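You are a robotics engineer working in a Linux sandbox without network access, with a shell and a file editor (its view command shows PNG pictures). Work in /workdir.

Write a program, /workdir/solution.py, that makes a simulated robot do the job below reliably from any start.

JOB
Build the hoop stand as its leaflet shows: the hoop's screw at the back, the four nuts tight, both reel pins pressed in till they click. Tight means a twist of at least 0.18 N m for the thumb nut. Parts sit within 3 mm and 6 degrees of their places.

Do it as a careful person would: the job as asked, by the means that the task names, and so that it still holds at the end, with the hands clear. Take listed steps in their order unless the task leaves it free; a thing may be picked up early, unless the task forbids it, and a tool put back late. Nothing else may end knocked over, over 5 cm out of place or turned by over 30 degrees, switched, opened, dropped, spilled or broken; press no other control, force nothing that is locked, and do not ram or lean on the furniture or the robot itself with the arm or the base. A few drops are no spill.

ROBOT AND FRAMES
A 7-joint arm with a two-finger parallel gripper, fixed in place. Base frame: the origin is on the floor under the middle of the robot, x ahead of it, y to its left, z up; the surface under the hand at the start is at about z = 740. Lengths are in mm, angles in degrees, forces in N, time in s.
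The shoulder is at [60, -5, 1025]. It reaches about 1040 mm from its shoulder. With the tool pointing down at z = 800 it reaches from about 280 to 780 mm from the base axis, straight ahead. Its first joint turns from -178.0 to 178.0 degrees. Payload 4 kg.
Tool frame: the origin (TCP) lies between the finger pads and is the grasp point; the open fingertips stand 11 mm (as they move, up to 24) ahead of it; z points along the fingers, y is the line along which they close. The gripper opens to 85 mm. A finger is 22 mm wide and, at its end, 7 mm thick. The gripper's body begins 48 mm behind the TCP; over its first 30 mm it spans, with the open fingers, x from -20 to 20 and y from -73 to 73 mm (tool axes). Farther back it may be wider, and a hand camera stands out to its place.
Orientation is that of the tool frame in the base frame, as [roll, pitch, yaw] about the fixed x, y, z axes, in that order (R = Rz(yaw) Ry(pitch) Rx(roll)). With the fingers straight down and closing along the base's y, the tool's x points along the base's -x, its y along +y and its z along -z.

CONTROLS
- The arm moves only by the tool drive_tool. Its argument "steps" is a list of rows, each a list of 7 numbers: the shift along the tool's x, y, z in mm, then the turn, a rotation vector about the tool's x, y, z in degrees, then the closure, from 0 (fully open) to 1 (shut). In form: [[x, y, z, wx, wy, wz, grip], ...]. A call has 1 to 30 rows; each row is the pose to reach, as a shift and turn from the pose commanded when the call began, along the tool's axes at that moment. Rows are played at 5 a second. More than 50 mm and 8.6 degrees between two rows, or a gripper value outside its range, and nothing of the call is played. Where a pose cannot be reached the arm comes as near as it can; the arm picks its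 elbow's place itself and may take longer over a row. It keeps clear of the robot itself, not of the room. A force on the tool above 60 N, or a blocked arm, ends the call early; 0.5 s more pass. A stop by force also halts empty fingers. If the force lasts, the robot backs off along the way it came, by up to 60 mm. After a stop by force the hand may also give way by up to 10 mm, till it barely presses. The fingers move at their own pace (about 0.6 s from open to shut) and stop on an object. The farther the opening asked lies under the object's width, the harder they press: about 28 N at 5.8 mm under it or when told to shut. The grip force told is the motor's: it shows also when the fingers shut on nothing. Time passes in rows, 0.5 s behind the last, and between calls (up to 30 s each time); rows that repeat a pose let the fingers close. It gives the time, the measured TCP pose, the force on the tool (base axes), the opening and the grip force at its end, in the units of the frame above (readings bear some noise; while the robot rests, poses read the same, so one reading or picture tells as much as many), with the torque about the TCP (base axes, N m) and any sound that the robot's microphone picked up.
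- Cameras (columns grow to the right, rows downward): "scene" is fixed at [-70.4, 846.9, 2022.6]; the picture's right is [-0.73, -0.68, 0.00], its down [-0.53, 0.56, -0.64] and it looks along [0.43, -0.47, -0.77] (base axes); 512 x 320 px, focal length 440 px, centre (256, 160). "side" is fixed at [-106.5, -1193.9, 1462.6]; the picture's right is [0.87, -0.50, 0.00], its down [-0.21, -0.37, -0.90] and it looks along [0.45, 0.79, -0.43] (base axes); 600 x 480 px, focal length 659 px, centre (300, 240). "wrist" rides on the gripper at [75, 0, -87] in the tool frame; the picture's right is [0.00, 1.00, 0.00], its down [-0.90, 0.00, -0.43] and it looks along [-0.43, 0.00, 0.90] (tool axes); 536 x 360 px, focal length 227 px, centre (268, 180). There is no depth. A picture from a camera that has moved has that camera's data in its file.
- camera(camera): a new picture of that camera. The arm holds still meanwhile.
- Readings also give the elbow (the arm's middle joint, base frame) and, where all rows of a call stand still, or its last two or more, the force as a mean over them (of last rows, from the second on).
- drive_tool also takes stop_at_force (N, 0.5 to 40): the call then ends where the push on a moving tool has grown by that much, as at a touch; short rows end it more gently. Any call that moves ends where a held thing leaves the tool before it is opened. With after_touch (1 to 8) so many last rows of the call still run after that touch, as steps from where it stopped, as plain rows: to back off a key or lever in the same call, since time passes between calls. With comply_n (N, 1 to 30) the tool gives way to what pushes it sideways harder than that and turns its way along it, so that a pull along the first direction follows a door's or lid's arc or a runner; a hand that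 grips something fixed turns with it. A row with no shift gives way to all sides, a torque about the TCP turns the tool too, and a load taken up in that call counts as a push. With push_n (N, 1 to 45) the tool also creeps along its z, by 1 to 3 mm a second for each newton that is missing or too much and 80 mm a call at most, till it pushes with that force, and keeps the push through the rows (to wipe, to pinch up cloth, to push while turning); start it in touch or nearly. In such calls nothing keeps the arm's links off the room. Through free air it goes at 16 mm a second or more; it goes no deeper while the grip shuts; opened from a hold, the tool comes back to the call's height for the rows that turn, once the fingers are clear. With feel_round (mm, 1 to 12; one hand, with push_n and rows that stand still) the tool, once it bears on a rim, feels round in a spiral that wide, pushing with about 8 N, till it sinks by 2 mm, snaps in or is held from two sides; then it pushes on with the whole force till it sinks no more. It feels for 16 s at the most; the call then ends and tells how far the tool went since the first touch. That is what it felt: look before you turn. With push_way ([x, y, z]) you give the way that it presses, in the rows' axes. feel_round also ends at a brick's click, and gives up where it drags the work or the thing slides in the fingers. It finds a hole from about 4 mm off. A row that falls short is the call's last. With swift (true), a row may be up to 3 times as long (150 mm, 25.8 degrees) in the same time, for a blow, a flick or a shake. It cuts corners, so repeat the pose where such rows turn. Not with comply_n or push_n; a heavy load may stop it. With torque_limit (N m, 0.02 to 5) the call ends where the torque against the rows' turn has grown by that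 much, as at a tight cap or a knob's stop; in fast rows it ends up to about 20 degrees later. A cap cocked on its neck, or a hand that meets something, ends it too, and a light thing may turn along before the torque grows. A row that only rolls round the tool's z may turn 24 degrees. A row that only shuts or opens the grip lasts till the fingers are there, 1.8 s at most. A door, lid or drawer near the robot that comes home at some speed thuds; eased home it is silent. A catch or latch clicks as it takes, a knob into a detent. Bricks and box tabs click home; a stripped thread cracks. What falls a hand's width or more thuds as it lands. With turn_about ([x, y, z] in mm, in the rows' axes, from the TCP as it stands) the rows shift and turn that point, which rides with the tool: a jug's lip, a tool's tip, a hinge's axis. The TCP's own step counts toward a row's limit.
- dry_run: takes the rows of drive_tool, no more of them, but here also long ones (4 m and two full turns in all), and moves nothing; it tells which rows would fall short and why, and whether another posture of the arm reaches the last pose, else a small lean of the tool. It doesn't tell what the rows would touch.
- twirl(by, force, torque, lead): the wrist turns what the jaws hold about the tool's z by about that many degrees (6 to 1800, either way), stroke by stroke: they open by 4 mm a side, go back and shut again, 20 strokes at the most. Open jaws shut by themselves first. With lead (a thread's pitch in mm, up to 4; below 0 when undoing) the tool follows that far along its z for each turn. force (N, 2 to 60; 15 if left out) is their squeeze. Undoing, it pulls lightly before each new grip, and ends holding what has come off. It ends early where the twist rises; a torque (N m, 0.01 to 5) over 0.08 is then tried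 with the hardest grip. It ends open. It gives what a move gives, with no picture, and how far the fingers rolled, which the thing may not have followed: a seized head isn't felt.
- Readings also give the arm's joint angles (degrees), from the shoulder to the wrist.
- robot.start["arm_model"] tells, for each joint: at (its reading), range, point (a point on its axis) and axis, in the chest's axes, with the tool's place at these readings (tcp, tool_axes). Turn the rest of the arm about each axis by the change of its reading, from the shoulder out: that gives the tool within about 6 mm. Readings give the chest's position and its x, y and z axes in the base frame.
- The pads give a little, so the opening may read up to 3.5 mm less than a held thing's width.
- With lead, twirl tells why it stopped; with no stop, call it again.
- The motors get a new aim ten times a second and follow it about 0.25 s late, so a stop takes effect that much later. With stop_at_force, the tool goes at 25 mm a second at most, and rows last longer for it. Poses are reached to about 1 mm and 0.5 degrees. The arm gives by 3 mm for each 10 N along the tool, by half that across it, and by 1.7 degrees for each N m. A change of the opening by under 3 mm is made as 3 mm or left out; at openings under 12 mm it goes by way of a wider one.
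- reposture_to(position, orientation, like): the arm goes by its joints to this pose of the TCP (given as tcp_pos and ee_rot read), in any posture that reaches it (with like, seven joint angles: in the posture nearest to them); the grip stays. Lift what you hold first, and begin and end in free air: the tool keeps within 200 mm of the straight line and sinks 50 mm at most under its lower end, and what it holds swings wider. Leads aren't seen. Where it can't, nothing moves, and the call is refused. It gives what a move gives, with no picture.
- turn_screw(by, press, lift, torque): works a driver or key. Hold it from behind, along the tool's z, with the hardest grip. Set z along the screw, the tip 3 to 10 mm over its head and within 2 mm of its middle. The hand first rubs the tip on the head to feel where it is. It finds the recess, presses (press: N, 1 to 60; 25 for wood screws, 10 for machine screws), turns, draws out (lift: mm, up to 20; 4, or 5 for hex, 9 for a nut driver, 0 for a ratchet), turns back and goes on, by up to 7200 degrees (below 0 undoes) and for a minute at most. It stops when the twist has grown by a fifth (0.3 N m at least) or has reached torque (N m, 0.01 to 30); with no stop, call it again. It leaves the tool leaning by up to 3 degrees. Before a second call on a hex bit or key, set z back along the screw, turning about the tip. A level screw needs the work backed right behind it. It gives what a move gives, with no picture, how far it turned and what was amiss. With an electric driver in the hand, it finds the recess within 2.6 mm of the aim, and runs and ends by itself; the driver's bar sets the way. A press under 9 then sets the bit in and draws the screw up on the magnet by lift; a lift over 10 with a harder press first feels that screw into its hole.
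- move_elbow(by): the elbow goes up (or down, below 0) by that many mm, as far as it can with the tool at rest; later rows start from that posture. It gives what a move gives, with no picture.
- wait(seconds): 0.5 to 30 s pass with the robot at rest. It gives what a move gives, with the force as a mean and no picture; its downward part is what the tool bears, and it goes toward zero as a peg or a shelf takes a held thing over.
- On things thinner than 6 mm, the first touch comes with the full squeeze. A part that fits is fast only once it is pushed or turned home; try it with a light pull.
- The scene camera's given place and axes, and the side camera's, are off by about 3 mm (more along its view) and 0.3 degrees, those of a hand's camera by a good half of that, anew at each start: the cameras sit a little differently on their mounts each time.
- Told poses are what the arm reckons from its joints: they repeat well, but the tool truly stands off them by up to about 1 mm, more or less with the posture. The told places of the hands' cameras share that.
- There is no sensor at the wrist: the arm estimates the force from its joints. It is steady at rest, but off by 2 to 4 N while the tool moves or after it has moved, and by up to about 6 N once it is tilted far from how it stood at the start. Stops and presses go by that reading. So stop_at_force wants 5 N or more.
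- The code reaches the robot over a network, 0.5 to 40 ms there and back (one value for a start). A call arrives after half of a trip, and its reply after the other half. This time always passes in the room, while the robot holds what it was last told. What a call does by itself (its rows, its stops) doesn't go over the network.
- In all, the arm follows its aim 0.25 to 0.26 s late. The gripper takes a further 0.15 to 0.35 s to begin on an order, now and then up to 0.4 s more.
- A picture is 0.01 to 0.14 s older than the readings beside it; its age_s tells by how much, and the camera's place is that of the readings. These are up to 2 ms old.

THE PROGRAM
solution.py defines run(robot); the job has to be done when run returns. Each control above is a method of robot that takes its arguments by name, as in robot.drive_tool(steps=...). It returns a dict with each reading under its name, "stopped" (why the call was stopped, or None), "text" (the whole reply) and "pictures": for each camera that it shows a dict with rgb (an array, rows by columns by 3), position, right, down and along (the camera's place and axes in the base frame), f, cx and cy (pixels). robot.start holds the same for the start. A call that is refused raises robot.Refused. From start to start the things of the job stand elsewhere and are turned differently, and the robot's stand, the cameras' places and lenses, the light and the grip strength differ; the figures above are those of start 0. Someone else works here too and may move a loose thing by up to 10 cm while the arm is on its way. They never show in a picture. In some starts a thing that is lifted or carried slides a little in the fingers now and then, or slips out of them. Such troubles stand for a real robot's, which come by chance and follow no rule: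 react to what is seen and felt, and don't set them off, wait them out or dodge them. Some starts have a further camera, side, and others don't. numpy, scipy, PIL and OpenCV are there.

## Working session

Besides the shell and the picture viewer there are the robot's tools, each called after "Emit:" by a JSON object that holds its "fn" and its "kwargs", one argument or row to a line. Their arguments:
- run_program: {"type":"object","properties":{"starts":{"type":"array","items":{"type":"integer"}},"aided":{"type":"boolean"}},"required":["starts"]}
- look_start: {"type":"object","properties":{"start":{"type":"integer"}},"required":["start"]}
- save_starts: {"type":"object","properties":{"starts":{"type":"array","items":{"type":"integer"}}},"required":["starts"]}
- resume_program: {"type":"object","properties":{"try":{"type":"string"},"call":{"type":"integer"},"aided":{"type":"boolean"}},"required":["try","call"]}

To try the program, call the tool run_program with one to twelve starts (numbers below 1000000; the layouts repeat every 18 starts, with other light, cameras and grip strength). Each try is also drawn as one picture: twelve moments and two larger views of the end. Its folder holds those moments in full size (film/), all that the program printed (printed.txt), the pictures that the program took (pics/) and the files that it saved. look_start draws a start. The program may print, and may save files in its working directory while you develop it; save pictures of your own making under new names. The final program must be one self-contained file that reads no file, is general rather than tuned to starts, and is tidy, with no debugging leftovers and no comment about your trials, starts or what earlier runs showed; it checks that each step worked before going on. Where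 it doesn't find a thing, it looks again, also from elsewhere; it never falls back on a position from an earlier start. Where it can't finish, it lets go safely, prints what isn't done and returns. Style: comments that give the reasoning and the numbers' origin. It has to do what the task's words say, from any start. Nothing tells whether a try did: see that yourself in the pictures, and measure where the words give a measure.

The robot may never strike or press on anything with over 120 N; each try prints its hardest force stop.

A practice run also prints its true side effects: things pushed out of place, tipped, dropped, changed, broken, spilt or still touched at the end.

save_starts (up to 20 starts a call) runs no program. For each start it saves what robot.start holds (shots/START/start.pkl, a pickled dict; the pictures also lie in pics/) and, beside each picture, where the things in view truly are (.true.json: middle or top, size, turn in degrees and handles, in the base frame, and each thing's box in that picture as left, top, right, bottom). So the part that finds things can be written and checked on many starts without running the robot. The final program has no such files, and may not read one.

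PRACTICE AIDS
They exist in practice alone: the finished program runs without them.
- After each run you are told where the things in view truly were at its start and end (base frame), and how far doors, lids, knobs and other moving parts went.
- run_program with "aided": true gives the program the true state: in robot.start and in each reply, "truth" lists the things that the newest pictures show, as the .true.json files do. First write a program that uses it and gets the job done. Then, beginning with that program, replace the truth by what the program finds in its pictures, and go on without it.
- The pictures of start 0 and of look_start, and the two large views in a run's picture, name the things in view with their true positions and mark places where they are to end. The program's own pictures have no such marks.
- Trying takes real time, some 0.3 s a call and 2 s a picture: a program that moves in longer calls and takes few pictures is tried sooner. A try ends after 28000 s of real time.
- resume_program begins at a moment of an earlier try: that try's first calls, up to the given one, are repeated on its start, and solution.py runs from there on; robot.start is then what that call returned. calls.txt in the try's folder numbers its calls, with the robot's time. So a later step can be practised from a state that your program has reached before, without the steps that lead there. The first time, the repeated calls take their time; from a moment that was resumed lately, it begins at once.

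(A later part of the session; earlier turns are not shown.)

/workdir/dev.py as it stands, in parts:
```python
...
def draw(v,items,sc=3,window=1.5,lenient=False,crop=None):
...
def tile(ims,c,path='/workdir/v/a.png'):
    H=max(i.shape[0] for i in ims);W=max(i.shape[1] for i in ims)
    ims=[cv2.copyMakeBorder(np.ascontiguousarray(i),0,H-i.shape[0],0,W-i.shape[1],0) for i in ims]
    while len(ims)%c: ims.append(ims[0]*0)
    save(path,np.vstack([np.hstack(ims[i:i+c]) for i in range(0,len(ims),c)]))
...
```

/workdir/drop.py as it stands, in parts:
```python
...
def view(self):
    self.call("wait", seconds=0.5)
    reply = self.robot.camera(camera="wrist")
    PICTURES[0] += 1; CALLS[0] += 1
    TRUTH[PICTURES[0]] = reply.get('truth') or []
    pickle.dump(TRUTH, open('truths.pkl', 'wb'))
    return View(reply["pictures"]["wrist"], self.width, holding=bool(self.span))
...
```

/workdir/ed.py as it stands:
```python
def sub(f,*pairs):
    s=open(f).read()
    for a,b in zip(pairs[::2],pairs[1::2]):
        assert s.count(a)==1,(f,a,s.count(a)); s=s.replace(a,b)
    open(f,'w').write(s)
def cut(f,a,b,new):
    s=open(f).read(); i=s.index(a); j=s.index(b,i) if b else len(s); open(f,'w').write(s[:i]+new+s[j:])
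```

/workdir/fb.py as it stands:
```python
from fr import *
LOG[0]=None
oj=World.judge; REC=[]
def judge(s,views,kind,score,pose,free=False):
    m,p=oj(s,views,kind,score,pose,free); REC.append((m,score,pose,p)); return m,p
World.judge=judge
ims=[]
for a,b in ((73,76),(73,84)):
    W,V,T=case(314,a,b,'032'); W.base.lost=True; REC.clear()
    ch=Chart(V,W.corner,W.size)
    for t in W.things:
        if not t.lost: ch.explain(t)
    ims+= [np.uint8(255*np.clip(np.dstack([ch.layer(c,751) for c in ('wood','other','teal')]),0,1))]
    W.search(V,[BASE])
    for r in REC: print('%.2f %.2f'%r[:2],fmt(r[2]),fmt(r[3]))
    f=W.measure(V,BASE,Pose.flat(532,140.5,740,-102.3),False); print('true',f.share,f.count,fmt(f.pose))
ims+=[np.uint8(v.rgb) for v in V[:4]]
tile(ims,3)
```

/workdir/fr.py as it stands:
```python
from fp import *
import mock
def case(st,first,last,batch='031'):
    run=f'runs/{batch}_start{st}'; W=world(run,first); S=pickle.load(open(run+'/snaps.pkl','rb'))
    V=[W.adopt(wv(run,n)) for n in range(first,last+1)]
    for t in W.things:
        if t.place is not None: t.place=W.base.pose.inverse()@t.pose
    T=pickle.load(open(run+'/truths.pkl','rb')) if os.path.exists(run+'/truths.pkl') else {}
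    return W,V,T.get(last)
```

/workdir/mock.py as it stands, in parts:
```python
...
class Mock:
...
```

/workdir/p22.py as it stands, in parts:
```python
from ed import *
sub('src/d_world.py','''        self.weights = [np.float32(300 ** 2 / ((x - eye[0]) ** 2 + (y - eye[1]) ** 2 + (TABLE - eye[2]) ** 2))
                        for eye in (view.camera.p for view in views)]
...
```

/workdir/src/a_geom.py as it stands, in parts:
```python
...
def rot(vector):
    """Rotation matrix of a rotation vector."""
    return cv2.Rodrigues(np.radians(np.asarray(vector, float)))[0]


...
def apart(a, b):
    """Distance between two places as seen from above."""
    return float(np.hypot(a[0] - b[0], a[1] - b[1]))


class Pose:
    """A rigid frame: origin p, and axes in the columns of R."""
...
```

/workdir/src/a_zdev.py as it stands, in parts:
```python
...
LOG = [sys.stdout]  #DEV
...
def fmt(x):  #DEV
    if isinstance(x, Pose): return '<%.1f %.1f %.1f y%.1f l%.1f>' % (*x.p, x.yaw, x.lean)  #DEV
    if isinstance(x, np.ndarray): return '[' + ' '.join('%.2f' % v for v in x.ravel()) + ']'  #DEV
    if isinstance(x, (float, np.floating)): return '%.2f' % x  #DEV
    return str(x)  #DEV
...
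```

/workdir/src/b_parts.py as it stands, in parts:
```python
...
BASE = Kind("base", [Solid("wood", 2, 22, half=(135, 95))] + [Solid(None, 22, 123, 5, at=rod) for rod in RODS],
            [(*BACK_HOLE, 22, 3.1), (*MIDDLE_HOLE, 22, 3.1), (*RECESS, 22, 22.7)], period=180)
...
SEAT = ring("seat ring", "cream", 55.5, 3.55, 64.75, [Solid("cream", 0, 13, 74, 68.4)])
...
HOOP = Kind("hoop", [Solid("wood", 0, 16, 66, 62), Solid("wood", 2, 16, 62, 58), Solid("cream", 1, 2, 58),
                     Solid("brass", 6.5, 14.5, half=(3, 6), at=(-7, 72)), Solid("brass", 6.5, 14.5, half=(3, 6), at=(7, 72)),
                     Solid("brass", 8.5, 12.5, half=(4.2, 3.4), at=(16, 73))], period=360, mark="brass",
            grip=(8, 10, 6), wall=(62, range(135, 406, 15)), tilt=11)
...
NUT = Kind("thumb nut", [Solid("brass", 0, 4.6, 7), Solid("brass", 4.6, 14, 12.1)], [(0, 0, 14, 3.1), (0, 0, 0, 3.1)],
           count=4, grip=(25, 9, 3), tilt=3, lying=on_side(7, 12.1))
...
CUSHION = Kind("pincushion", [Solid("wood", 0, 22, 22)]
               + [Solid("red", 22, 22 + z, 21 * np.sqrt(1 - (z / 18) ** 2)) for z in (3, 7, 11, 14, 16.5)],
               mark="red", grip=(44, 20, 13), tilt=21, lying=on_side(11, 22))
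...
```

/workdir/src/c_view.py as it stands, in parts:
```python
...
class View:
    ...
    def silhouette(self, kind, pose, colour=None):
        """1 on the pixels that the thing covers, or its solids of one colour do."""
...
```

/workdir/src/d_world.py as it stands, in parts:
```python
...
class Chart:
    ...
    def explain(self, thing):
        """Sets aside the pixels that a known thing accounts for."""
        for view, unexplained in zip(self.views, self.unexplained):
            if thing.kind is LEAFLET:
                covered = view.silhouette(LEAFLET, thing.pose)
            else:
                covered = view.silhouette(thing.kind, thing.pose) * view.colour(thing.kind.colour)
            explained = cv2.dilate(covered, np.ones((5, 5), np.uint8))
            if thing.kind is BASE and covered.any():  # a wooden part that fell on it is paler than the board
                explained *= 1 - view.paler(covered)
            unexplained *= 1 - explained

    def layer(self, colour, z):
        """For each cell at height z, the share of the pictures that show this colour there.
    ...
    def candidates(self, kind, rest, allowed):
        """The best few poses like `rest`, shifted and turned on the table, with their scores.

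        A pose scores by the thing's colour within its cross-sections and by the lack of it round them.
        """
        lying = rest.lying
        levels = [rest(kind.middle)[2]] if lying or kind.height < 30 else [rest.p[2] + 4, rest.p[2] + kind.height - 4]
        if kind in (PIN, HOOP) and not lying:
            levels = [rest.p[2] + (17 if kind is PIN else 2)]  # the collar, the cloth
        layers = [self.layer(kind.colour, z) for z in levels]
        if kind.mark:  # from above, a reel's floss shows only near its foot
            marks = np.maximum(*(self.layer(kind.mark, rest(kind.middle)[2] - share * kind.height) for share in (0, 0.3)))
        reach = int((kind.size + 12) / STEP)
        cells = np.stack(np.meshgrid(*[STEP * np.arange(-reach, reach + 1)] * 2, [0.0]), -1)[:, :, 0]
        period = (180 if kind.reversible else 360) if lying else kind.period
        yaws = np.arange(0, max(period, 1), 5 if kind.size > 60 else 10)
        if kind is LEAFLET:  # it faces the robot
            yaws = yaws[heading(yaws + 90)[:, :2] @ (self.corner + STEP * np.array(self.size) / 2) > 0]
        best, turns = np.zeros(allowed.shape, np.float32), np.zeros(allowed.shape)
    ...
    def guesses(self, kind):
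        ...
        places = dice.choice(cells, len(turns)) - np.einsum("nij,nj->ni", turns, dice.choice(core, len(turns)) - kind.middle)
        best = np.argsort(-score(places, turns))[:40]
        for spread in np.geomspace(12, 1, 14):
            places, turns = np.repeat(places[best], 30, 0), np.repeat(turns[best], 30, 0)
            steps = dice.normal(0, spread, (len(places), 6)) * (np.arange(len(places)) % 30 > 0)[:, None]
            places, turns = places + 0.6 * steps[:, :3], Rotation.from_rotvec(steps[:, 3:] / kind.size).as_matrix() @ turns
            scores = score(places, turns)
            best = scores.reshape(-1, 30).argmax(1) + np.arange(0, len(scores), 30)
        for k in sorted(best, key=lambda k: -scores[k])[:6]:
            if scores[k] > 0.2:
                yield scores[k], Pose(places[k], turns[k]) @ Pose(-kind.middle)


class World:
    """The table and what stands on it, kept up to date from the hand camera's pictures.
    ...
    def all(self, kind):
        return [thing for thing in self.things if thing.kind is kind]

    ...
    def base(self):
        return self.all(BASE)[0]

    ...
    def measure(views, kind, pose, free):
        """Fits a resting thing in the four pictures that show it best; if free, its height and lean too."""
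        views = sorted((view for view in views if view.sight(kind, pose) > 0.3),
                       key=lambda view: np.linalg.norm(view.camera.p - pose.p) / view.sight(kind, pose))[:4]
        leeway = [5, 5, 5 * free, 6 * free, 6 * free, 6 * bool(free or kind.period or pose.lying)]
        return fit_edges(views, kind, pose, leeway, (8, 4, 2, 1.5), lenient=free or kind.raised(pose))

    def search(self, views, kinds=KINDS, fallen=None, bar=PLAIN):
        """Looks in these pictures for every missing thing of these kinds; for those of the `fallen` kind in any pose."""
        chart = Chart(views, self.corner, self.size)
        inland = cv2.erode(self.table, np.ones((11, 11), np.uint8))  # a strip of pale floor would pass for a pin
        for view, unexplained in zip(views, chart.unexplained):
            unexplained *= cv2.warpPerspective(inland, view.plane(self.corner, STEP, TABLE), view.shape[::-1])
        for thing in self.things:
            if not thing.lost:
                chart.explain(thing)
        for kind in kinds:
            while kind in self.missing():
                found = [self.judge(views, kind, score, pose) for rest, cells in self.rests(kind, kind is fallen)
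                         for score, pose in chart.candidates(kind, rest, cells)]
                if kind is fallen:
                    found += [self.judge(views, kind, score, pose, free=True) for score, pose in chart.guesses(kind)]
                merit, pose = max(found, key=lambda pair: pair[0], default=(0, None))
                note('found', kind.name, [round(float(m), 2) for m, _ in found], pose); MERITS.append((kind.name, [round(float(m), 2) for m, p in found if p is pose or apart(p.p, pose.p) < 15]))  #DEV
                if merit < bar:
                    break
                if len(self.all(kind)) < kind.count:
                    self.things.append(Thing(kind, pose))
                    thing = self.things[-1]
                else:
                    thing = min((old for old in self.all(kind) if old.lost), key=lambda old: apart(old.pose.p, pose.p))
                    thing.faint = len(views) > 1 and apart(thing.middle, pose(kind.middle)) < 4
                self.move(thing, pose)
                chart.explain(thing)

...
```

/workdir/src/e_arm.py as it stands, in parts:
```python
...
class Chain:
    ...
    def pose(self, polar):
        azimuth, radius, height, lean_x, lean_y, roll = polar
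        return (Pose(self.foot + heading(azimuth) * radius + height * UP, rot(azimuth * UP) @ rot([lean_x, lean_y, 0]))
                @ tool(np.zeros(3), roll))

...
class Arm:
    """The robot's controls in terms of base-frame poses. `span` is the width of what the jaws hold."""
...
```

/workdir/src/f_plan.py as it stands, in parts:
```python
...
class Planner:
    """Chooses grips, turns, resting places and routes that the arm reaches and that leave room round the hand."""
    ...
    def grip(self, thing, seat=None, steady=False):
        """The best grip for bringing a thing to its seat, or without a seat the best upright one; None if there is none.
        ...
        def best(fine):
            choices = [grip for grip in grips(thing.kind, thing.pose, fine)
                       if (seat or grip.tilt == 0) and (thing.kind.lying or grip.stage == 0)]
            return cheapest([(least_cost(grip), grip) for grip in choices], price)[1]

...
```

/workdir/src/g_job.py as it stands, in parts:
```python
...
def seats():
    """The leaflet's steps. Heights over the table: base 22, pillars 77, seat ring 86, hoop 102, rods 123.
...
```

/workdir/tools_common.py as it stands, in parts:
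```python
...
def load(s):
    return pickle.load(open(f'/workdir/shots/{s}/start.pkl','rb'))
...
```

View /workdir/v/a.png

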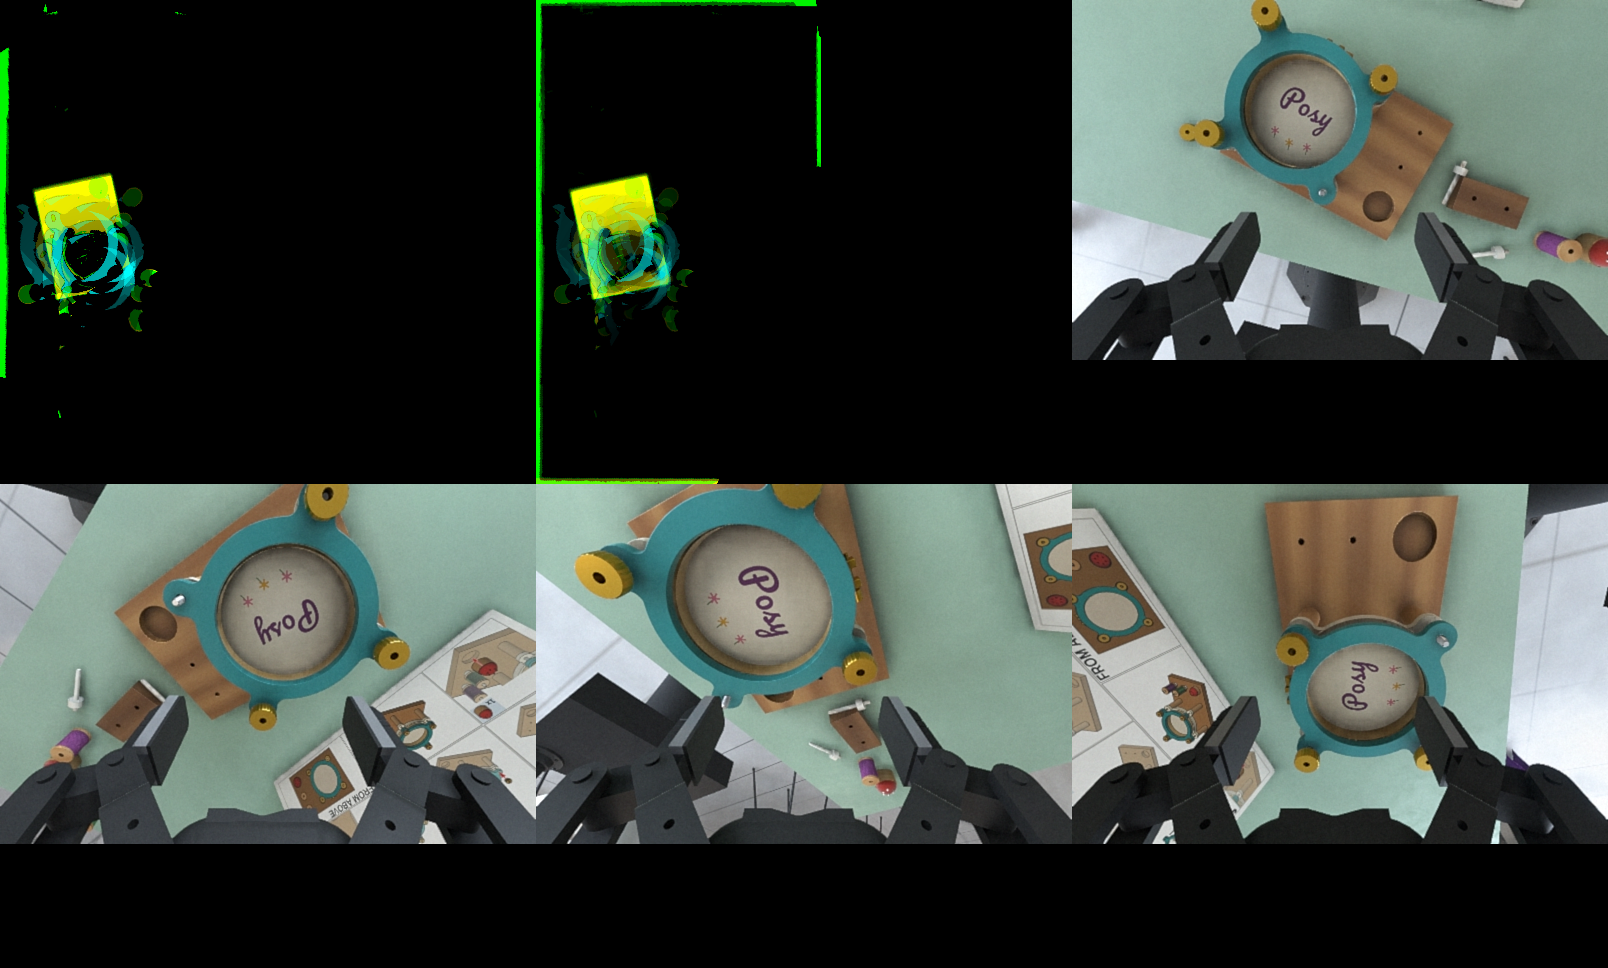

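```bash
cd /workdir; export OMP_NUM_THREADS=1; cat > p23.py <<'EOF'
from ed import *
sub('src/d_world.py',
'''                covered = view.silhouette(thing.kind, thing.pose) * view.colour(thing.kind.colour)
''','''                covered = np.max([view.silhouette(thing.kind, thing.pose, colour) * view.colour(colour)
                                  for colour in thing.kind.colours], 0)
''',
'''        layers = [self.layer(kind.colour, z) for z in levels]
''','''        layers = [self.layer("other" if kind is BASE else kind.colour, z) for z in levels]  # parts may cover the base
''',
'''            if not thing.lost:
                chart.explain(thing)
        for kind in kinds:
''','''            if not thing.lost and not (thing.place and self.base.lost):
                chart.explain(thing)
        for kind in kinds:
''',
'''        for k in sorted(best, key=lambda k: -scores[k])[:6]:
            if scores[k] > 0.2:
                yield scores[k], Pose(places[k], turns[k]) @ Pose(-kind.middle)
''','''        best = [k for k in sorted(best, key=lambda k: -scores[k])[:6] if scores[k] > 0.2]
        yield from ((scores[k], Pose(places[k], turns[k]) @ Pose(-kind.middle)) for k in best)
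        if not kind.wall:  # colour tells little about the lean of a stubby part, and it is apt to stand on an end
            for k, flip in itertools.product(best[::5], (0, 180)[:1 + (kind is NUT)]):
                yield scores[k], Pose(places[k], rot([flip, 0, 0])) @ Pose(-kind.middle)
''')
EOF
python p23.py; python fb.py
cat > fr5.py <<'EOF'
from fr import *
import sys
LOG[0]=None
oj=World.judge; REC=[]
def judge(s,views,kind,score,pose,free=False):
    m,p=oj(s,views,kind,score,pose,free); REC.append((m,free,score,p)); return m,p
World.judge=judge
def first(st,word,t0,batch='032'):
    l=[l.split() for l in open(f'runs/{batch}_start{st}/log.txt') if ' find '+word in l and int(l.split()[0])>t0][0]; return int(l[-2])-int(l[-1])+1,int(l[-2])
CASES=[(320,'thumb',NUT,509),(322,'thumb',NUT,743),(315,'thumb',NUT,540),(312,'thumb',NUT,695),(316,'seat',SEAT,391),(318,'hoop',HOOP,404),(314,'pincushion',CUSHION,1208),(313,'seat',SEAT,380)]
ims=[]
for i,(st,word,k,t0) in enumerate(CASES):
    if sys.argv[1:] and str(i) not in sys.argv[1:]: continue
    a,b=first(st,word,t0)
    W,V,T=case(st,a,b,'032'); th=[t for t in W.all(k) if t.lost][0]; REC.clear(); t0=time.time(); W.search(V,[k],fallen=k); t0=time.time()-t0
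    t=min([x for x in T if ('embro' if k is HOOP else word) in x['name']],key=lambda x:apart(x['centre'],th.middle))
    print(st,k.name,t['centre'],t['tilt'],t['yaw'],'%.0fs'%t0,'->',fmt(th.middle),'l%.0f'%th.pose.lean)
    for r in sorted(REC,key=lambda r:-r[0])[:4]:
        f=W.measure(V,k,r[3],r[1]); print('   m%.2f'%r[0],'free' if r[1] else 'rest','sc%.2f'%r[2],fmt(r[3](k.middle+[0,6*(k is HOOP),0])),'l%.0f y%.0f'%(r[3].lean,r[3].yaw),'%.2f %d'%(f.share,f.count))
    ims+=[draw(v,[(k,th.pose)],sc=3 if k.size<40 else 1.5,lenient=True,crop=300) for v in V[:4]]+[np.zeros((300,300,3),np.uint8)]*(4-len(V))
    if not th.lost:
        P=Planner(Arm(mock.Mock(st%18)),W); g=P.grip(th,[s for s in seats() if s.kind is k][0]); print('      grip',g and (g.pose.p,g.tilt,g.width,g.opening,round(g.crowding,1),round(g.slant),round(g.skew)))
tile(ims,4 if len(ims)<20 else 8)
EOF
python fr5.py
```

```text
0.20 0.48 <495.0 97.5 740.0 y165.0 l0.0> <494.9 104.2 740.0 y-18.9 l0.0>
0.20 0.40 <565.0 210.0 740.0 y160.0 l0.0> <564.2 209.9 740.0 y-20.1 l0.0>
0.15 0.27 <592.5 115.0 740.0 y95.0 l0.0> <591.7 116.7 740.0 y-85.6 l0.0>
true 0.67779632721202 812 <532.2 140.6 740.0 y-102.2 l0.0>
0.27 0.49 <540.0 87.5 740.0 y170.0 l0.0> <541.4 96.0 740.0 y-13.6 l0.0>
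0.19 0.42 <545.0 190.0 740.0 y175.0 l0.0> <543.5 187.5 740.0 y173.8 l0.0>
0.14 0.24 <457.5 145.0 740.0 y75.0 l0.0> <455.7 146.0 740.0 y-104.0 l0.0>
true 0.67779632721202 812 <532.2 140.6 740.0 y-102.2 l0.0>
320 thumb nut [477.0, 310.0, 834.0] 180 99.0 4s -> [477.48 310.60 835.00] l0
   m0.72 rest sc0.70 [477.48 310.60 835.00] l0 y0 0.74 160
   m0.62 rest sc0.70 [477.69 310.62 835.00] l180 y0 0.68 146
   m0.57 free sc0.73 [478.03 310.78 835.66] l175 y-0 0.71 154
   m0.57 free sc0.73 [478.00 310.77 835.72] l175 y-0 0.70 152
      grip (array([477.48, 310.6 , 855.56]), 0, 25, 33, np.float64(1.9), 0, 0)
322 thumb nut [534.0, 38.0, 858.0] 0 -153.0 3s -> [533.14 37.60 857.69] l2
   m0.61 free sc0.70 [533.14 37.60 857.69] l2 y-0 0.83 179
   m0.61 free sc0.70 [533.14 37.60 857.66] l2 y0 0.83 179
   m0.53 free sc0.70 [533.34 36.86 858.49] l177 y0 0.60 129
   m0.52 free sc0.70 [533.35 36.85 858.53] l177 y0 0.61 132
      grip (array([533.11,  37.54, 878.25]), 0, 25, 45, np.float64(0.3), 2, 1)
315 thumb nut [482.0, 209.0, 878.0] 0 -151.0 2s -> [481.36 209.60 877.71] l2
   m0.57 free sc0.56 [481.36 209.60 877.71] l2 y0 0.92 198
   m0.57 free sc0.56 [481.34 209.58 877.69] l2 y-0 0.91 196
   m0.49 free sc0.56 [478.23 207.80 880.08] l100 y120 0.56 97
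   m0.48 free sc0.56 [481.26 209.34 881.60] l171 y-0 0.63 141
      grip (array([481.38, 209.54, 898.27]), 0, 25, 45, np.float64(0.2), 2, 2)
312 thumb nut [458.0, 34.0, 747.0] 180 165.0 2s -> [457.10 34.38 747.00] l0
   m0.77 rest sc0.75 [457.10 34.38 747.00] l0 y0 0.80 129
   m0.70 rest sc0.75 [457.29 34.26 747.00] l180 y0 0.81 131
   m0.67 free sc0.85 [457.49 34.26 747.04] l177 y-0 0.83 135
   m0.67 free sc0.84 [457.48 34.26 747.09] l177 y-0 0.83 135
      grip (array([445.  ,  35.44, 769.9 ]), 25, 25, 45, np.float64(1.5), 25, 0)
316 seat ring [505.0, 146.0, 766.0] 10 -94.0 3s -> [504.61 144.47 768.50] l0
   m0.79 rest sc0.81 [504.61 144.47 768.50] l0 y85 0.50 846
   m0.77 free sc0.67 [504.17 145.68 766.12] l10 y-4 0.87 1494
   m0.76 free sc0.67 [504.17 145.68 766.12] l10 y-4 0.87 1494
   m0.76 free sc0.66 [504.17 145.68 766.12] l10 y176 0.87 1494
      grip (array([494.6 , 208.44, 788.89]), 0, 18.5, 38.5, np.float64(0.2), 0, 0)
318 hoop [618.0, 87.0, 817.0] 55 -148.0 5s -> [580.20 134.90 8.00] l0
   m0.34 free sc0.48 [616.51 84.07 799.09] l59 y-138 0.27 378
   m0.33 free sc0.48 [610.82 93.04 806.33] l56 y6 0.24 344
   m0.32 free sc0.47 [621.44 86.89 794.83] l54 y-144 0.23 338
   m0.29 free sc0.50 [604.38 85.83 850.86] l64 y85 0.19 244
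314 pincushion [458.0, 57.0, 772.0] 133 -65.0 4s -> [458.00 58.86 776.25] l59
   m0.45 free sc0.65 [458.00 58.86 776.25] l59 y136 0.31 96
   m0.45 free sc0.62 [459.02 58.36 772.83] l97 y127 0.32 99
   m0.43 free sc0.64 [456.77 58.38 773.09] l56 y-176 0.29 93
   m0.42 free sc0.64 [456.21 59.41 776.95] l49 y175 0.32 104
      grip (array([461.8 ,  63.03, 793.9 ]), 20, 44, 52, np.float64(3.8), 79, 0)
313 seat ring [551.0, 95.0, 833.0] 66 -83.0 3s -> [550.79 93.82 833.05] l66
   m0.69 free sc0.57 [550.79 93.82 833.05] l66 y-83 0.83 1181
   m0.69 free sc0.57 [550.79 93.82 833.05] l66 y97 0.83 1181
   m0.68 free sc0.56 [550.79 93.82 833.05] l66 y-83 0.83 1177
   m0.68 free sc0.55 [550.79 93.82 833.05] l66 y97 0.83 1177
      grip (array([523.02, 112.25, 914.35]), 50, 18.5, 38.5, np.float64(0.2), 51, 39)
```

View /workdir/v/a.png

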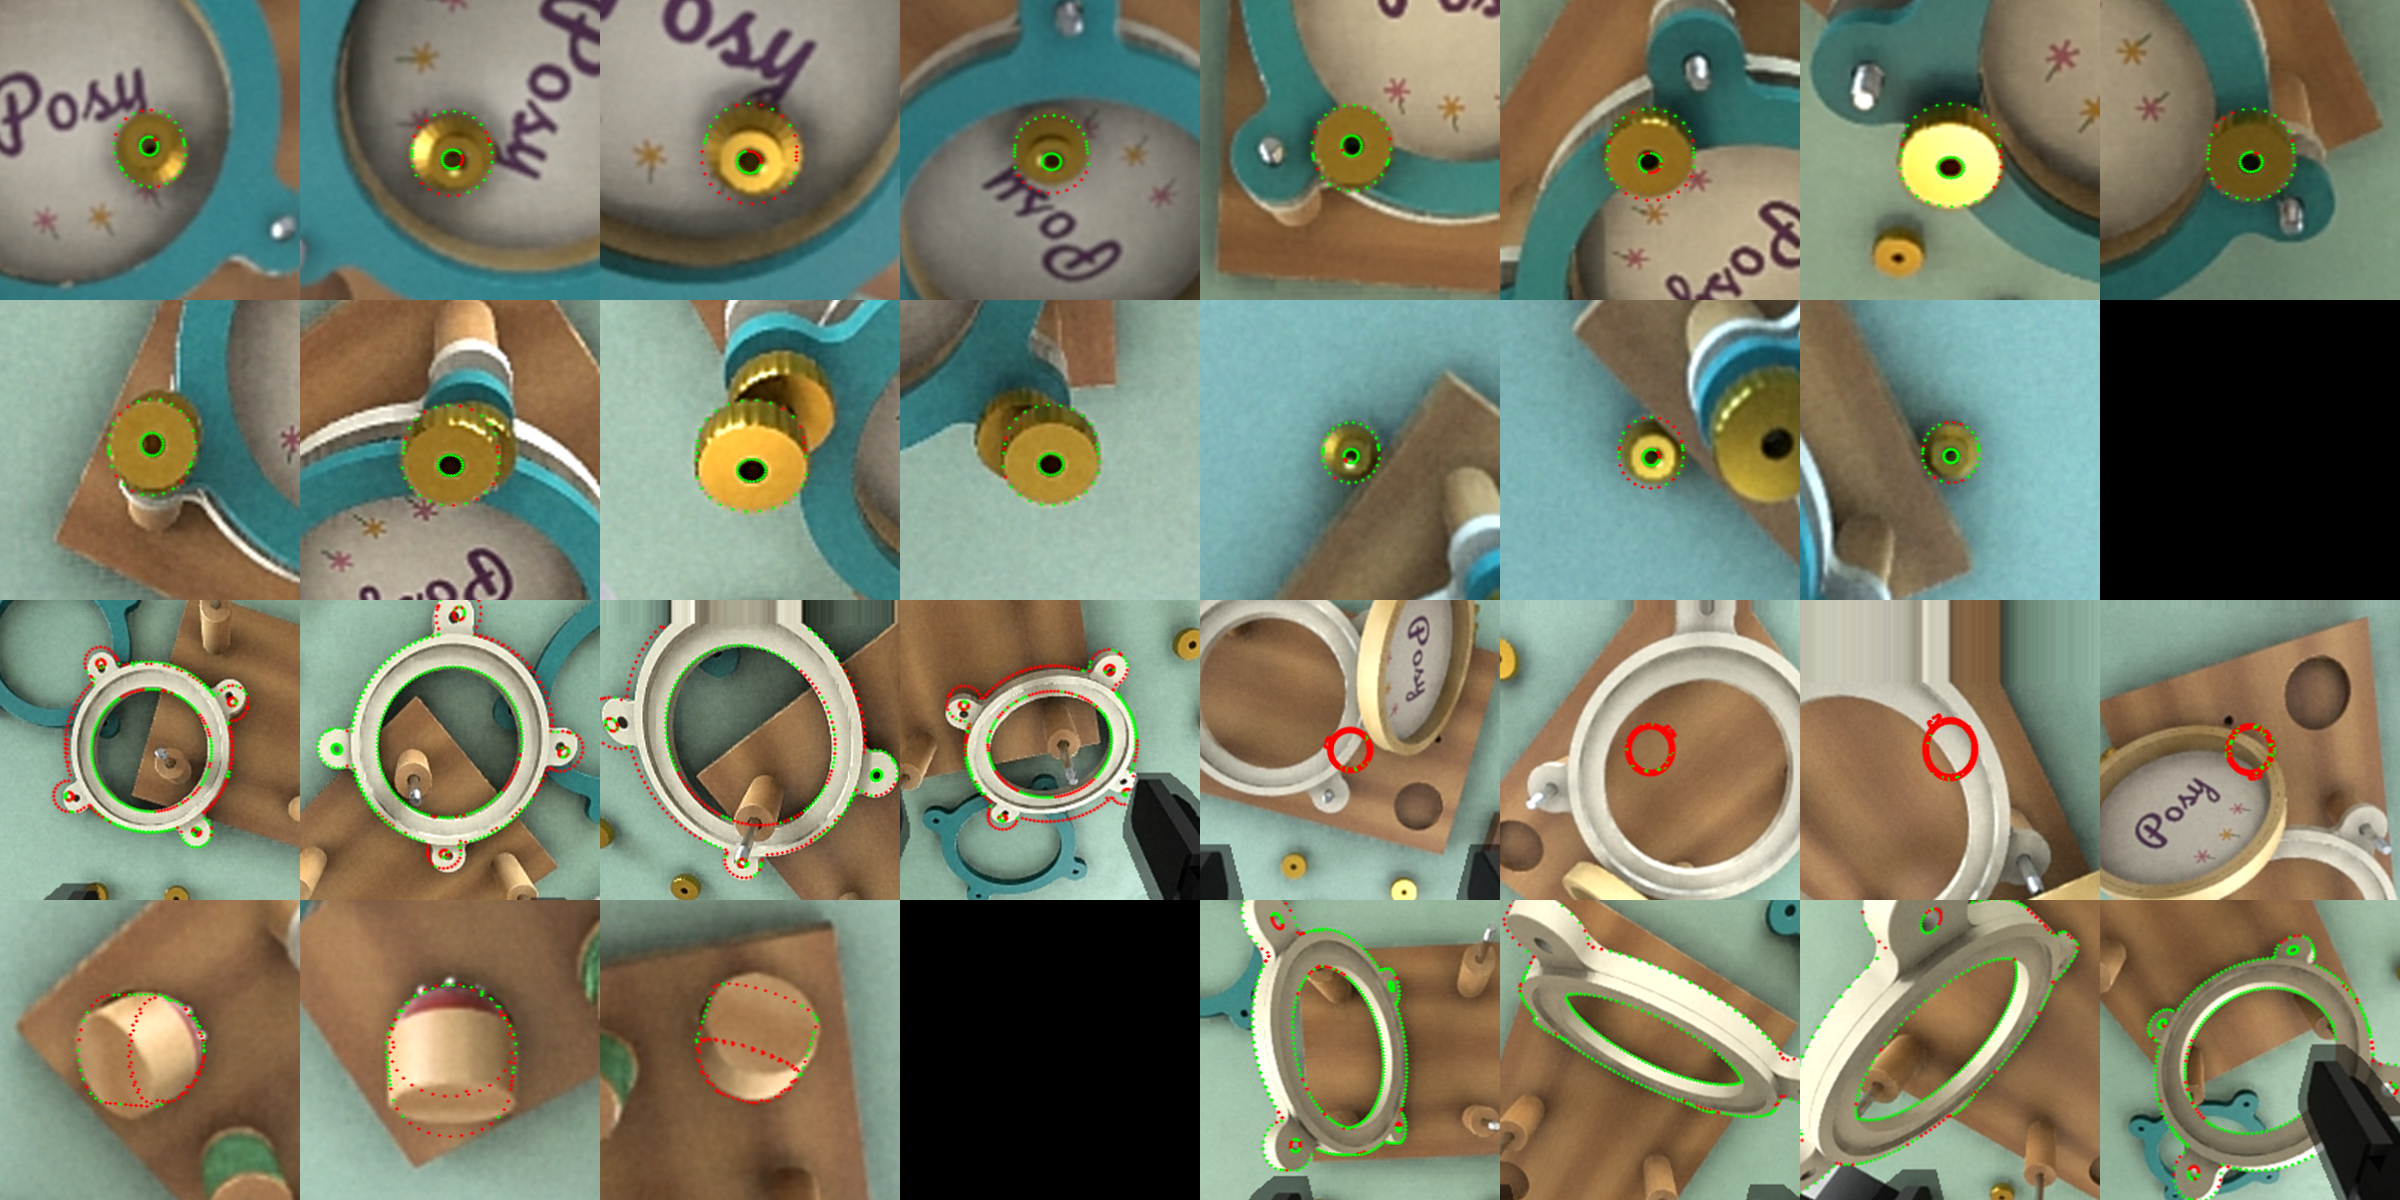

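```bash
cd /workdir; for r in 023_start44 031_start308; do n=$(grep -n "lost base" runs/$r/log.txt | head -1 | cut -d: -f1); sed -n "$((n-14)),$((n+6))p" runs/$r/log.txt | cut -c1-150; grep "found base\|TRUE base" runs/$r/log.txt | cut -c1-150; echo; done
```

```text
236       . 166 drive 12 {'stop_at_force': 7} [429.9, -359.8, 757.8] [-180.0, -0.1, -72.1] F [1.5, 0.7, 3.3] w 84.70 j3,7 36.70 3.60   
237       . 167 drive 1  [430.0, -359.9, 758.3] [-180.0, -0.2, -72.1] F [1.5, 0.8, 3.3] w 84.70 j3,7 36.70 3.60   
238       . 168 drive 1  [429.4, -360.0, 758.3] [-179.7, 0.1, -71.6] F [0.3, -0.8, 0.1] w 84.70 j3,7 36.40 4.20   
240       . 169 drive 1  [429.2, -360.0, 758.1] [-179.8, 0.1, -71.6] F [0.7, -0.7, 0.4] w 69.90 j3,7 36.40 4.10   
240 put down reel pin <564.2 -254.8 751.4 y94.9 l97.0>
240 travel [561.31 -220.16 782.10] top 818.10
241       . 170 drive 2  [429.2, -360.1, 818.2] [-179.8, 0.2, -71.6] F [-0.3, -0.6, -1.2] w 69.90 j3,7 39.50 0.80   
243       . 171 move_ 0 {'by': 200} [429.4, -360.3, 818.1] [-179.8, 0.1, -71.6] F [-1.7, 0.1, -1.3] w 69.90 j3,7 15.10 -15.80   
247       . 172 drive 19  [561.0, -220.1, 817.3] [179.9, 0.1, -174.9] F [-0.7, -1.7, -0.6] w 69.90 j3,7 42.40 -123.20   
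248       . 173 drive 1  [561.4, -220.7, 783.1] [179.9, -0.2, -175.3] F [-0.3, 1.3, 2.9] w 69.90 j3,7 40.90 -122.40   
249 look 25 [561.00 -219.90 783.10]
249   refit pincushion 0.56 43 [0.29 -1.07 0.00] 0.00
249   refit green reel 0.68 48 [0.52 -2.02 0.00] 0.00
249   refit purple reel 0.07 7 [0.16 0.36 0.00] 0.00
249 lost base <558.1 139.5 740.0 y-97.3 l0.0> 0.19
249 found base [] None
249   gauge reel pin firm 0.16 14 [0.03 -0.31 -0.12 -0.09 -0.01 0.01] slid 0.15 13 [2.06 -1.14 -0.33 0.25 -0.01 0.98]
249 TROUBLE the stand's base is not where it was
251 put down reel pin <564.2 -254.8 751.4 y94.9 l97.0>
252       . 177 drive 1  [561.9, -220.5, 782.2] [180.0, -0.2, -175.3] F [0.5, 0.1, 1.4] w 69.90 j3,7 40.90 -122.40   
253 look 26 [561.90 -220.40 782.10]
34 found base [0.71, 0.34, 0.2] <558.6 139.2 740.0 y82.5 l0.0>
249 found base [] None
253 found base [] None
256 found base [] None
260 found base [] None
263 found base [] None
266 found base [] None
270 found base [] None
273 found base [] None
276 found base [] None

998       . 716 drive 15  [410.8, 232.5, 832.6] [-180.0, 0.1, -0.2] F [2.5, 0.8, 1.4] w 45.20 j3,7 4.90 -29.70   
999 look 119 [410.10 232.40 832.90]
999   refit base 0.00 0 [0.00 0.00 0.00] 0.00
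999   refit thumb nut 0.96 52 [-0.51 0.01 0.00] 0.00
999   refit thumb nut 0.81 44 [-0.42 -0.21 0.00] 0.00
999 grip thumb nut <409.9 232.4 740.0 y0.0 l0.0> [409.88 232.44 767.56] yaw 0.00 tilt 0 w 25 45 slant 0.00
1000       . 719 drive 1  [410.2, 232.5, 812.2] [179.9, 0.2, -0.1] F [2.4, 0.9, 1.5] w 45.20 j3,7 4.60 -29.40   
1003       . 720 drive 12 {'stop_at_force': 7} [410.2, 232.9, 767.6] [-179.9, -0.2, 0.2] F [1.6, 1.2, 1.1] w 45.20 j3,7 3.80 -28.70   
1005       . 721 drive 1  [410.2, 232.9, 767.5] [-179.9, -0.2, 0.2] F [1.3, 1.2, 1.1] w 25.20 j3,7 3.80 -28.70   
1005 travel [408.84 409.19 910.50] top 910.50
1006       . 722 drive 4  [409.8, 232.2, 888.2] [-179.9, -0.2, 0.2] F [3.3, -0.3, 0.7] w 25.20 j3,7 5.30 -30.30   
1008       . 723 drive 8  [407.7, 409.5, 909.7] [179.9, 0.0, 57.0] F [1.2, 0.2, -0.9] w 25.20 j3,7 -9.80 2.20   
1009 look 120 [408.00 409.40 910.10]
1009   refit base 0.12 31 [0.72 0.54 0.00] -0.38
1009 lost base <520.2 374.8 740.0 y-48.0 l0.0> 0.10
1009 found base [] None
1009   gauge thumb nut firm 0.97 39 [-0.18 -0.81 -0.02 -0.00 -0.11 0.00]
1010       . 726 drive 1  [408.5, 409.9, 896.0] [-179.8, 0.4, 56.9] F [2.9, 0.3, 0.4] w 25.20 j3,7 -9.90 2.30   
1010 TROUBLE the stand's base is not where it was
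1012 put down thumb nut <332.5 475.0 740.0 y60.2 l0.0>
1012 travel [332.07 475.88 791.51] top 911.51
39 found base [0.52, 0.26, 0.26] <520.9 375.9 740.0 y131.7 l0.0>
1009 found base [] None
1016 found base [0.0, 0.0, 0.0] <462.5 367.5 740.0 y-55.0 l0.0>
1047 found base [0.14, 0.18] <621.6 257.2 740.0 y-42.3 l0.0>
1084 found base [0.15, 0.11] <536.7 312.2 740.0 y20.9 l0.0>
1103 found base [0.5, 0.15, 0.1] <495.3 376.3 740.0 y-44.4 l0.0>
1103 TRUE base {(495, 376, 801): (0, -44.0)} MINE ['[495.27 376.34 751.00] l0']
```

```bash
cd /workdir; export OMP_NUM_THREADS=1; python - <<'EOF'
import pickle
for r in ('031_start308','032_start314'):
    T=pickle.load(open(f'runs/{r}/truths.pkl','rb')); last=None
    for n in sorted(T):
        b=[t for t in T[n] if 'base' in t['name']]
        if b:
            c=(b[0]['centre'],b[0]['yaw'])
            if c!=last: print(r,n,c)
            last=c
EOF
awk '$1>=845 && $1<=999' runs/031_start308/log.txt | grep -v "travel\|refit [^b]" | cut -c1-140 | grep -v "w 8[45]\." | tail -52
```

```text
031_start308 1 ([519.0, 374.0, 801.0], -48.0)
031_start308 65 ([520.0, 374.0, 801.0], -48.0)
031_start308 74 ([519.0, 374.0, 801.0], -48.0)
031_start308 90 ([520.0, 374.0, 801.0], -48.0)
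031_start308 113 ([495.0, 376.0, 801.0], -44.0)
031_start308 139 ([495.0, 376.0, 801.0], -45.0)
031_start308 148 ([495.0, 377.0, 801.0], -45.0)
032_start314 1 ([557.0, 140.0, 801.0], -97.0)
032_start314 58 ([558.0, 140.0, 801.0], -97.0)
032_start314 71 ([532.0, 140.0, 801.0], -102.0)
871 find thumb nut [408.60 407.90 0.00] 103 4
871 found thumb nut [0.0, 0.0, 0.0, 0.0, 0.0, 0.0, 0.0, 0.0, 0.0, 0.23, 0.19, 0.18, 0.26, 0.18, 0.19, 0.23, 0.18, 0.16, 0.46, 0.44, 0.44, 0.
908 find thumb nut None 111 12
908 found thumb nut [0.0, 0.0, 0.0, 0.0, 0.0, 0.0, 0.0, 0.0, 0.0, 0.19, 0.16, 0.23, 0.17, 0.15, 0.19, 0.15, 0.45, 0.42, 0.44, 0.39, 0.38, 0.
908 TRUE thumb nut {(408, 408, 864): (0, -95.0), (410, 233, 747): (0, 23.0), (578, 399, 864): (0, -6.0), (462, 169, 747): (0, 42.0)} MINE ['
919       . 665 drive 1  [71.8, 658.5, 1094.1] [-179.7, -20.2, 89.1] F [1.1, 1.0, 0.9] w 45.20 j3,7 4.60 2.20   
922       . 666 drive 13  [399.8, 402.7, 947.3] [-179.9, 0.2, 27.3] F [1.5, -0.6, 2.3] w 45.20 j3,7 21.00 -12.40   
924 look 112 [400.00 403.40 947.40]
924   refit base 0.68 134 [-0.03 0.94 0.00] -0.16
924 grip thumb nut <398.6 403.1 867.9 y-67.1 l100.6> [401.01 404.37 881.97] yaw 27.14 tilt 0 w 25 45 slant 100.60
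924       . 669 drive 1  [401.1, 403.9, 926.8] [-179.8, -0.1, 27.0] F [1.2, -0.3, 1.6] w 45.20 j3,7 20.50 -12.30   
927       . 670 drive 12 {'stop_at_force': 7} [401.2, 404.7, 882.4] [179.8, -0.1, 26.9] F [1.3, 1.7, 2.1] w 45.20 j3,7 19.60 -11.90   
929       . 671 drive 1  [401.0, 404.9, 882.5] [179.8, -0.1, 26.9] F [1.4, 2.3, 2.5] w 25.20 j3,7 19.60 -12.00   
929 put down thumb nut <318.7 471.7 752.1 y62.0 l90.0>
930       . 672 drive 1  [400.9, 404.0, 908.4] [179.8, 0.3, 26.9] F [3.4, -1.2, -7.9] w 25.20 j3,7 19.80 -12.60   
934       . 673 drive 17  [318.1, 472.4, 913.4] [179.7, -10.5, 152.0] F [2.3, 1.7, -0.2] w 25.20 j3,7 -16.40 93.20   
935       . 674 drive 4  [319.0, 472.2, 791.5] [179.9, -10.7, 152.4] F [0.9, 1.6, 1.1] w 25.20 j3,7 -16.30 94.30   
936 look 113 [318.90 472.00 791.20]
936   gauge thumb nut firm 0.54 13 [0.25 -0.13 0.19 0.01 -0.00 -0.00]
937       . 677 drive 1  [318.7, 471.2, 776.0] [-180.0, -10.2, 151.9] F [0.2, 0.1, 1.1] w 25.20 j3,7 -15.70 93.60   
938       . 678 drive 1  [318.2, 471.2, 777.6] [-180.0, -10.7, 151.9] F [-0.3, 0.1, 0.6] w 25.20 j3,7 -16.10 93.90   
939       . 679 drive 1  [318.1, 471.2, 777.2] [-180.0, -10.7, 151.9] F [-0.2, 0.1, 0.7] w 25.20 j3,7 -16.10 93.90   
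939       . 680 drive 1  [319.0, 471.7, 776.7] [-180.0, -10.7, 151.9] F [0.4, 0.4, -0.1] w 25.20 j3,7 -16.10 94.00   
940       . 681 drive 1  [319.0, 471.8, 776.7] [-180.0, -10.7, 151.9] F [0.7, 0.3, -0.3] w 25.20 j3,7 -16.10 94.00   
941       . 682 drive 1  [318.2, 472.0, 776.9] [179.9, -10.2, 152.4] F [1.1, 0.2, 0.3] w 25.20 j3,7 -15.80 93.80   
942       . 683 drive 1  [318.3, 470.8, 776.8] [-180.0, -10.7, 151.9] F [0.8, 0.0, 0.4] w 25.20 j3,7 -16.10 93.90   
942       . 684 drive 1  [318.9, 471.7, 777.0] [-180.0, -10.7, 151.9] F [0.5, -0.1, 0.8] w 25.20 j3,7 -16.10 93.90   
944       . 685 drive 5 {'stop_at_force': 5} [318.3, 471.4, 765.3] [-180.0, -10.7, 151.9] F [3.3, 0.7, 2.3] w 25.20 j3,7 -14.20 95.40 stoppe
945       . 686 drive 1  [318.3, 471.4, 765.3] [-180.0, -10.7, 151.9] F [3.2, 0.7, 2.2] w 36.70 j3,7 -14.20 95.40   
946       . 687 drive 2  [317.6, 471.1, 840.6] [179.9, -10.6, 151.9] F [1.2, -0.7, 2.1] w 36.70 j3,7 -15.70 94.10   
947       . 688 drive 1  [318.1, 471.4, 840.4] [179.9, -10.3, 152.2] F [0.3, -0.5, 2.4] w 44.90 j3,7 -15.60 94.10   
952       . 689 drive 20  [278.8, 493.5, 821.3] [154.7, -5.6, 45.5] F [1.6, 0.7, 0.9] w 44.90 j3,7 34.10 -27.70   
955       . 690 drive 13  [251.5, 508.4, 807.2] [-179.7, -49.7, -28.4] F [2.2, -1.2, 0.3] w 44.90 j3,7 37.40 -118.40   
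956 look 114 [251.60 508.20 807.40]
956 grip thumb nut <316.9 472.6 752.1 y61.9 l90.0> [293.79 484.91 765.80] yaw -28.09 tilt 50 w 25 45 slant 40.00
958       . 693 move_ 0 {'by': 200} [251.7, 508.0, 806.9] [-179.8, -50.2, -28.3] F [1.8, -1.7, 0.3] w 44.90 j3,7 17.00 -130.10   
958       . 694 drive 2  [293.9, 485.1, 810.6] [-179.9, -49.6, -28.2] F [3.5, -0.1, 0.5] w 44.90 j3,7 18.20 -129.20   
961       . 695 drive 12 {'stop_at_force': 7} [293.4, 484.5, 765.7] [-179.8, -50.2, -28.2] F [3.3, 0.6, 2.3] w 44.90 j3,7 18.40 -131.80   
963       . 696 drive 1  [293.4, 484.7, 765.9] [-179.8, -50.2, -28.3] F [3.4, 0.6, 2.3] w 25.20 j3,7 18.30 -131.80   
963 put down thumb nut <312.5 475.0 740.0 y-118.0 l0.0>
964       . 697 drive 2  [293.5, 484.5, 805.5] [-179.9, -50.2, -28.2] F [0.7, 0.7, -1.1] w 25.20 j3,7 18.70 -129.50   
966       . 698 drive 20  [296.3, 485.4, 806.4] [140.8, -27.3, 27.4] F [0.2, -1.1, 1.3] w 0.00 j3,7 6.30 -83.50 stopped in row 8: the held t
966 TROUBLE the part slipped out of the fingers
989 find thumb nut [296.30 485.40 0.00] 118 4
989 found thumb nut [0.83, 0.0, 0.0, 0.59, 0.53, 0.4, 0.77, 0.0, 0.0, 0.56, 0.5, 0.53, 0.53, 0.53, 0.64] <284.9 410.0 740.0 y0.0 l0.0>
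989 TRUE thumb nut {(285, 410, 747): (180, -67.0), (410, 233, 747): (0, 23.0), (551, 405, 864): (0, -2.0), (462, 169, 747): (0, 42.0)} MINE 
993       . 714 drive 1  [304.5, 472.9, 942.9] [180.0, -0.2, -55.9] F [2.7, 1.3, 1.8] w 45.20 j3,7 40.40 -99.20   
995       . 715 move_ 0 {'by': 200} [304.5, 472.8, 942.5] [-179.9, -0.1, -55.9] F [0.8, 0.5, 1.6] w 45.20 j3,7 20.60 -108.80   
998       . 716 drive 15  [410.8, 232.5, 832.6] [-180.0, 0.1, -0.2] F [2.5, 0.8, 1.4] w 45.20 j3,7 4.90 -29.70   
999 look 119 [410.10 232.40 832.90]
999   refit base 0.00 0 [0.00 0.00 0.00] 0.00
999 grip thumb nut <409.9 232.4 740.0 y0.0 l0.0> [409.88 232.44 767.56] yaw 0.00 tilt 0 w 25 45 slant 0.00
```

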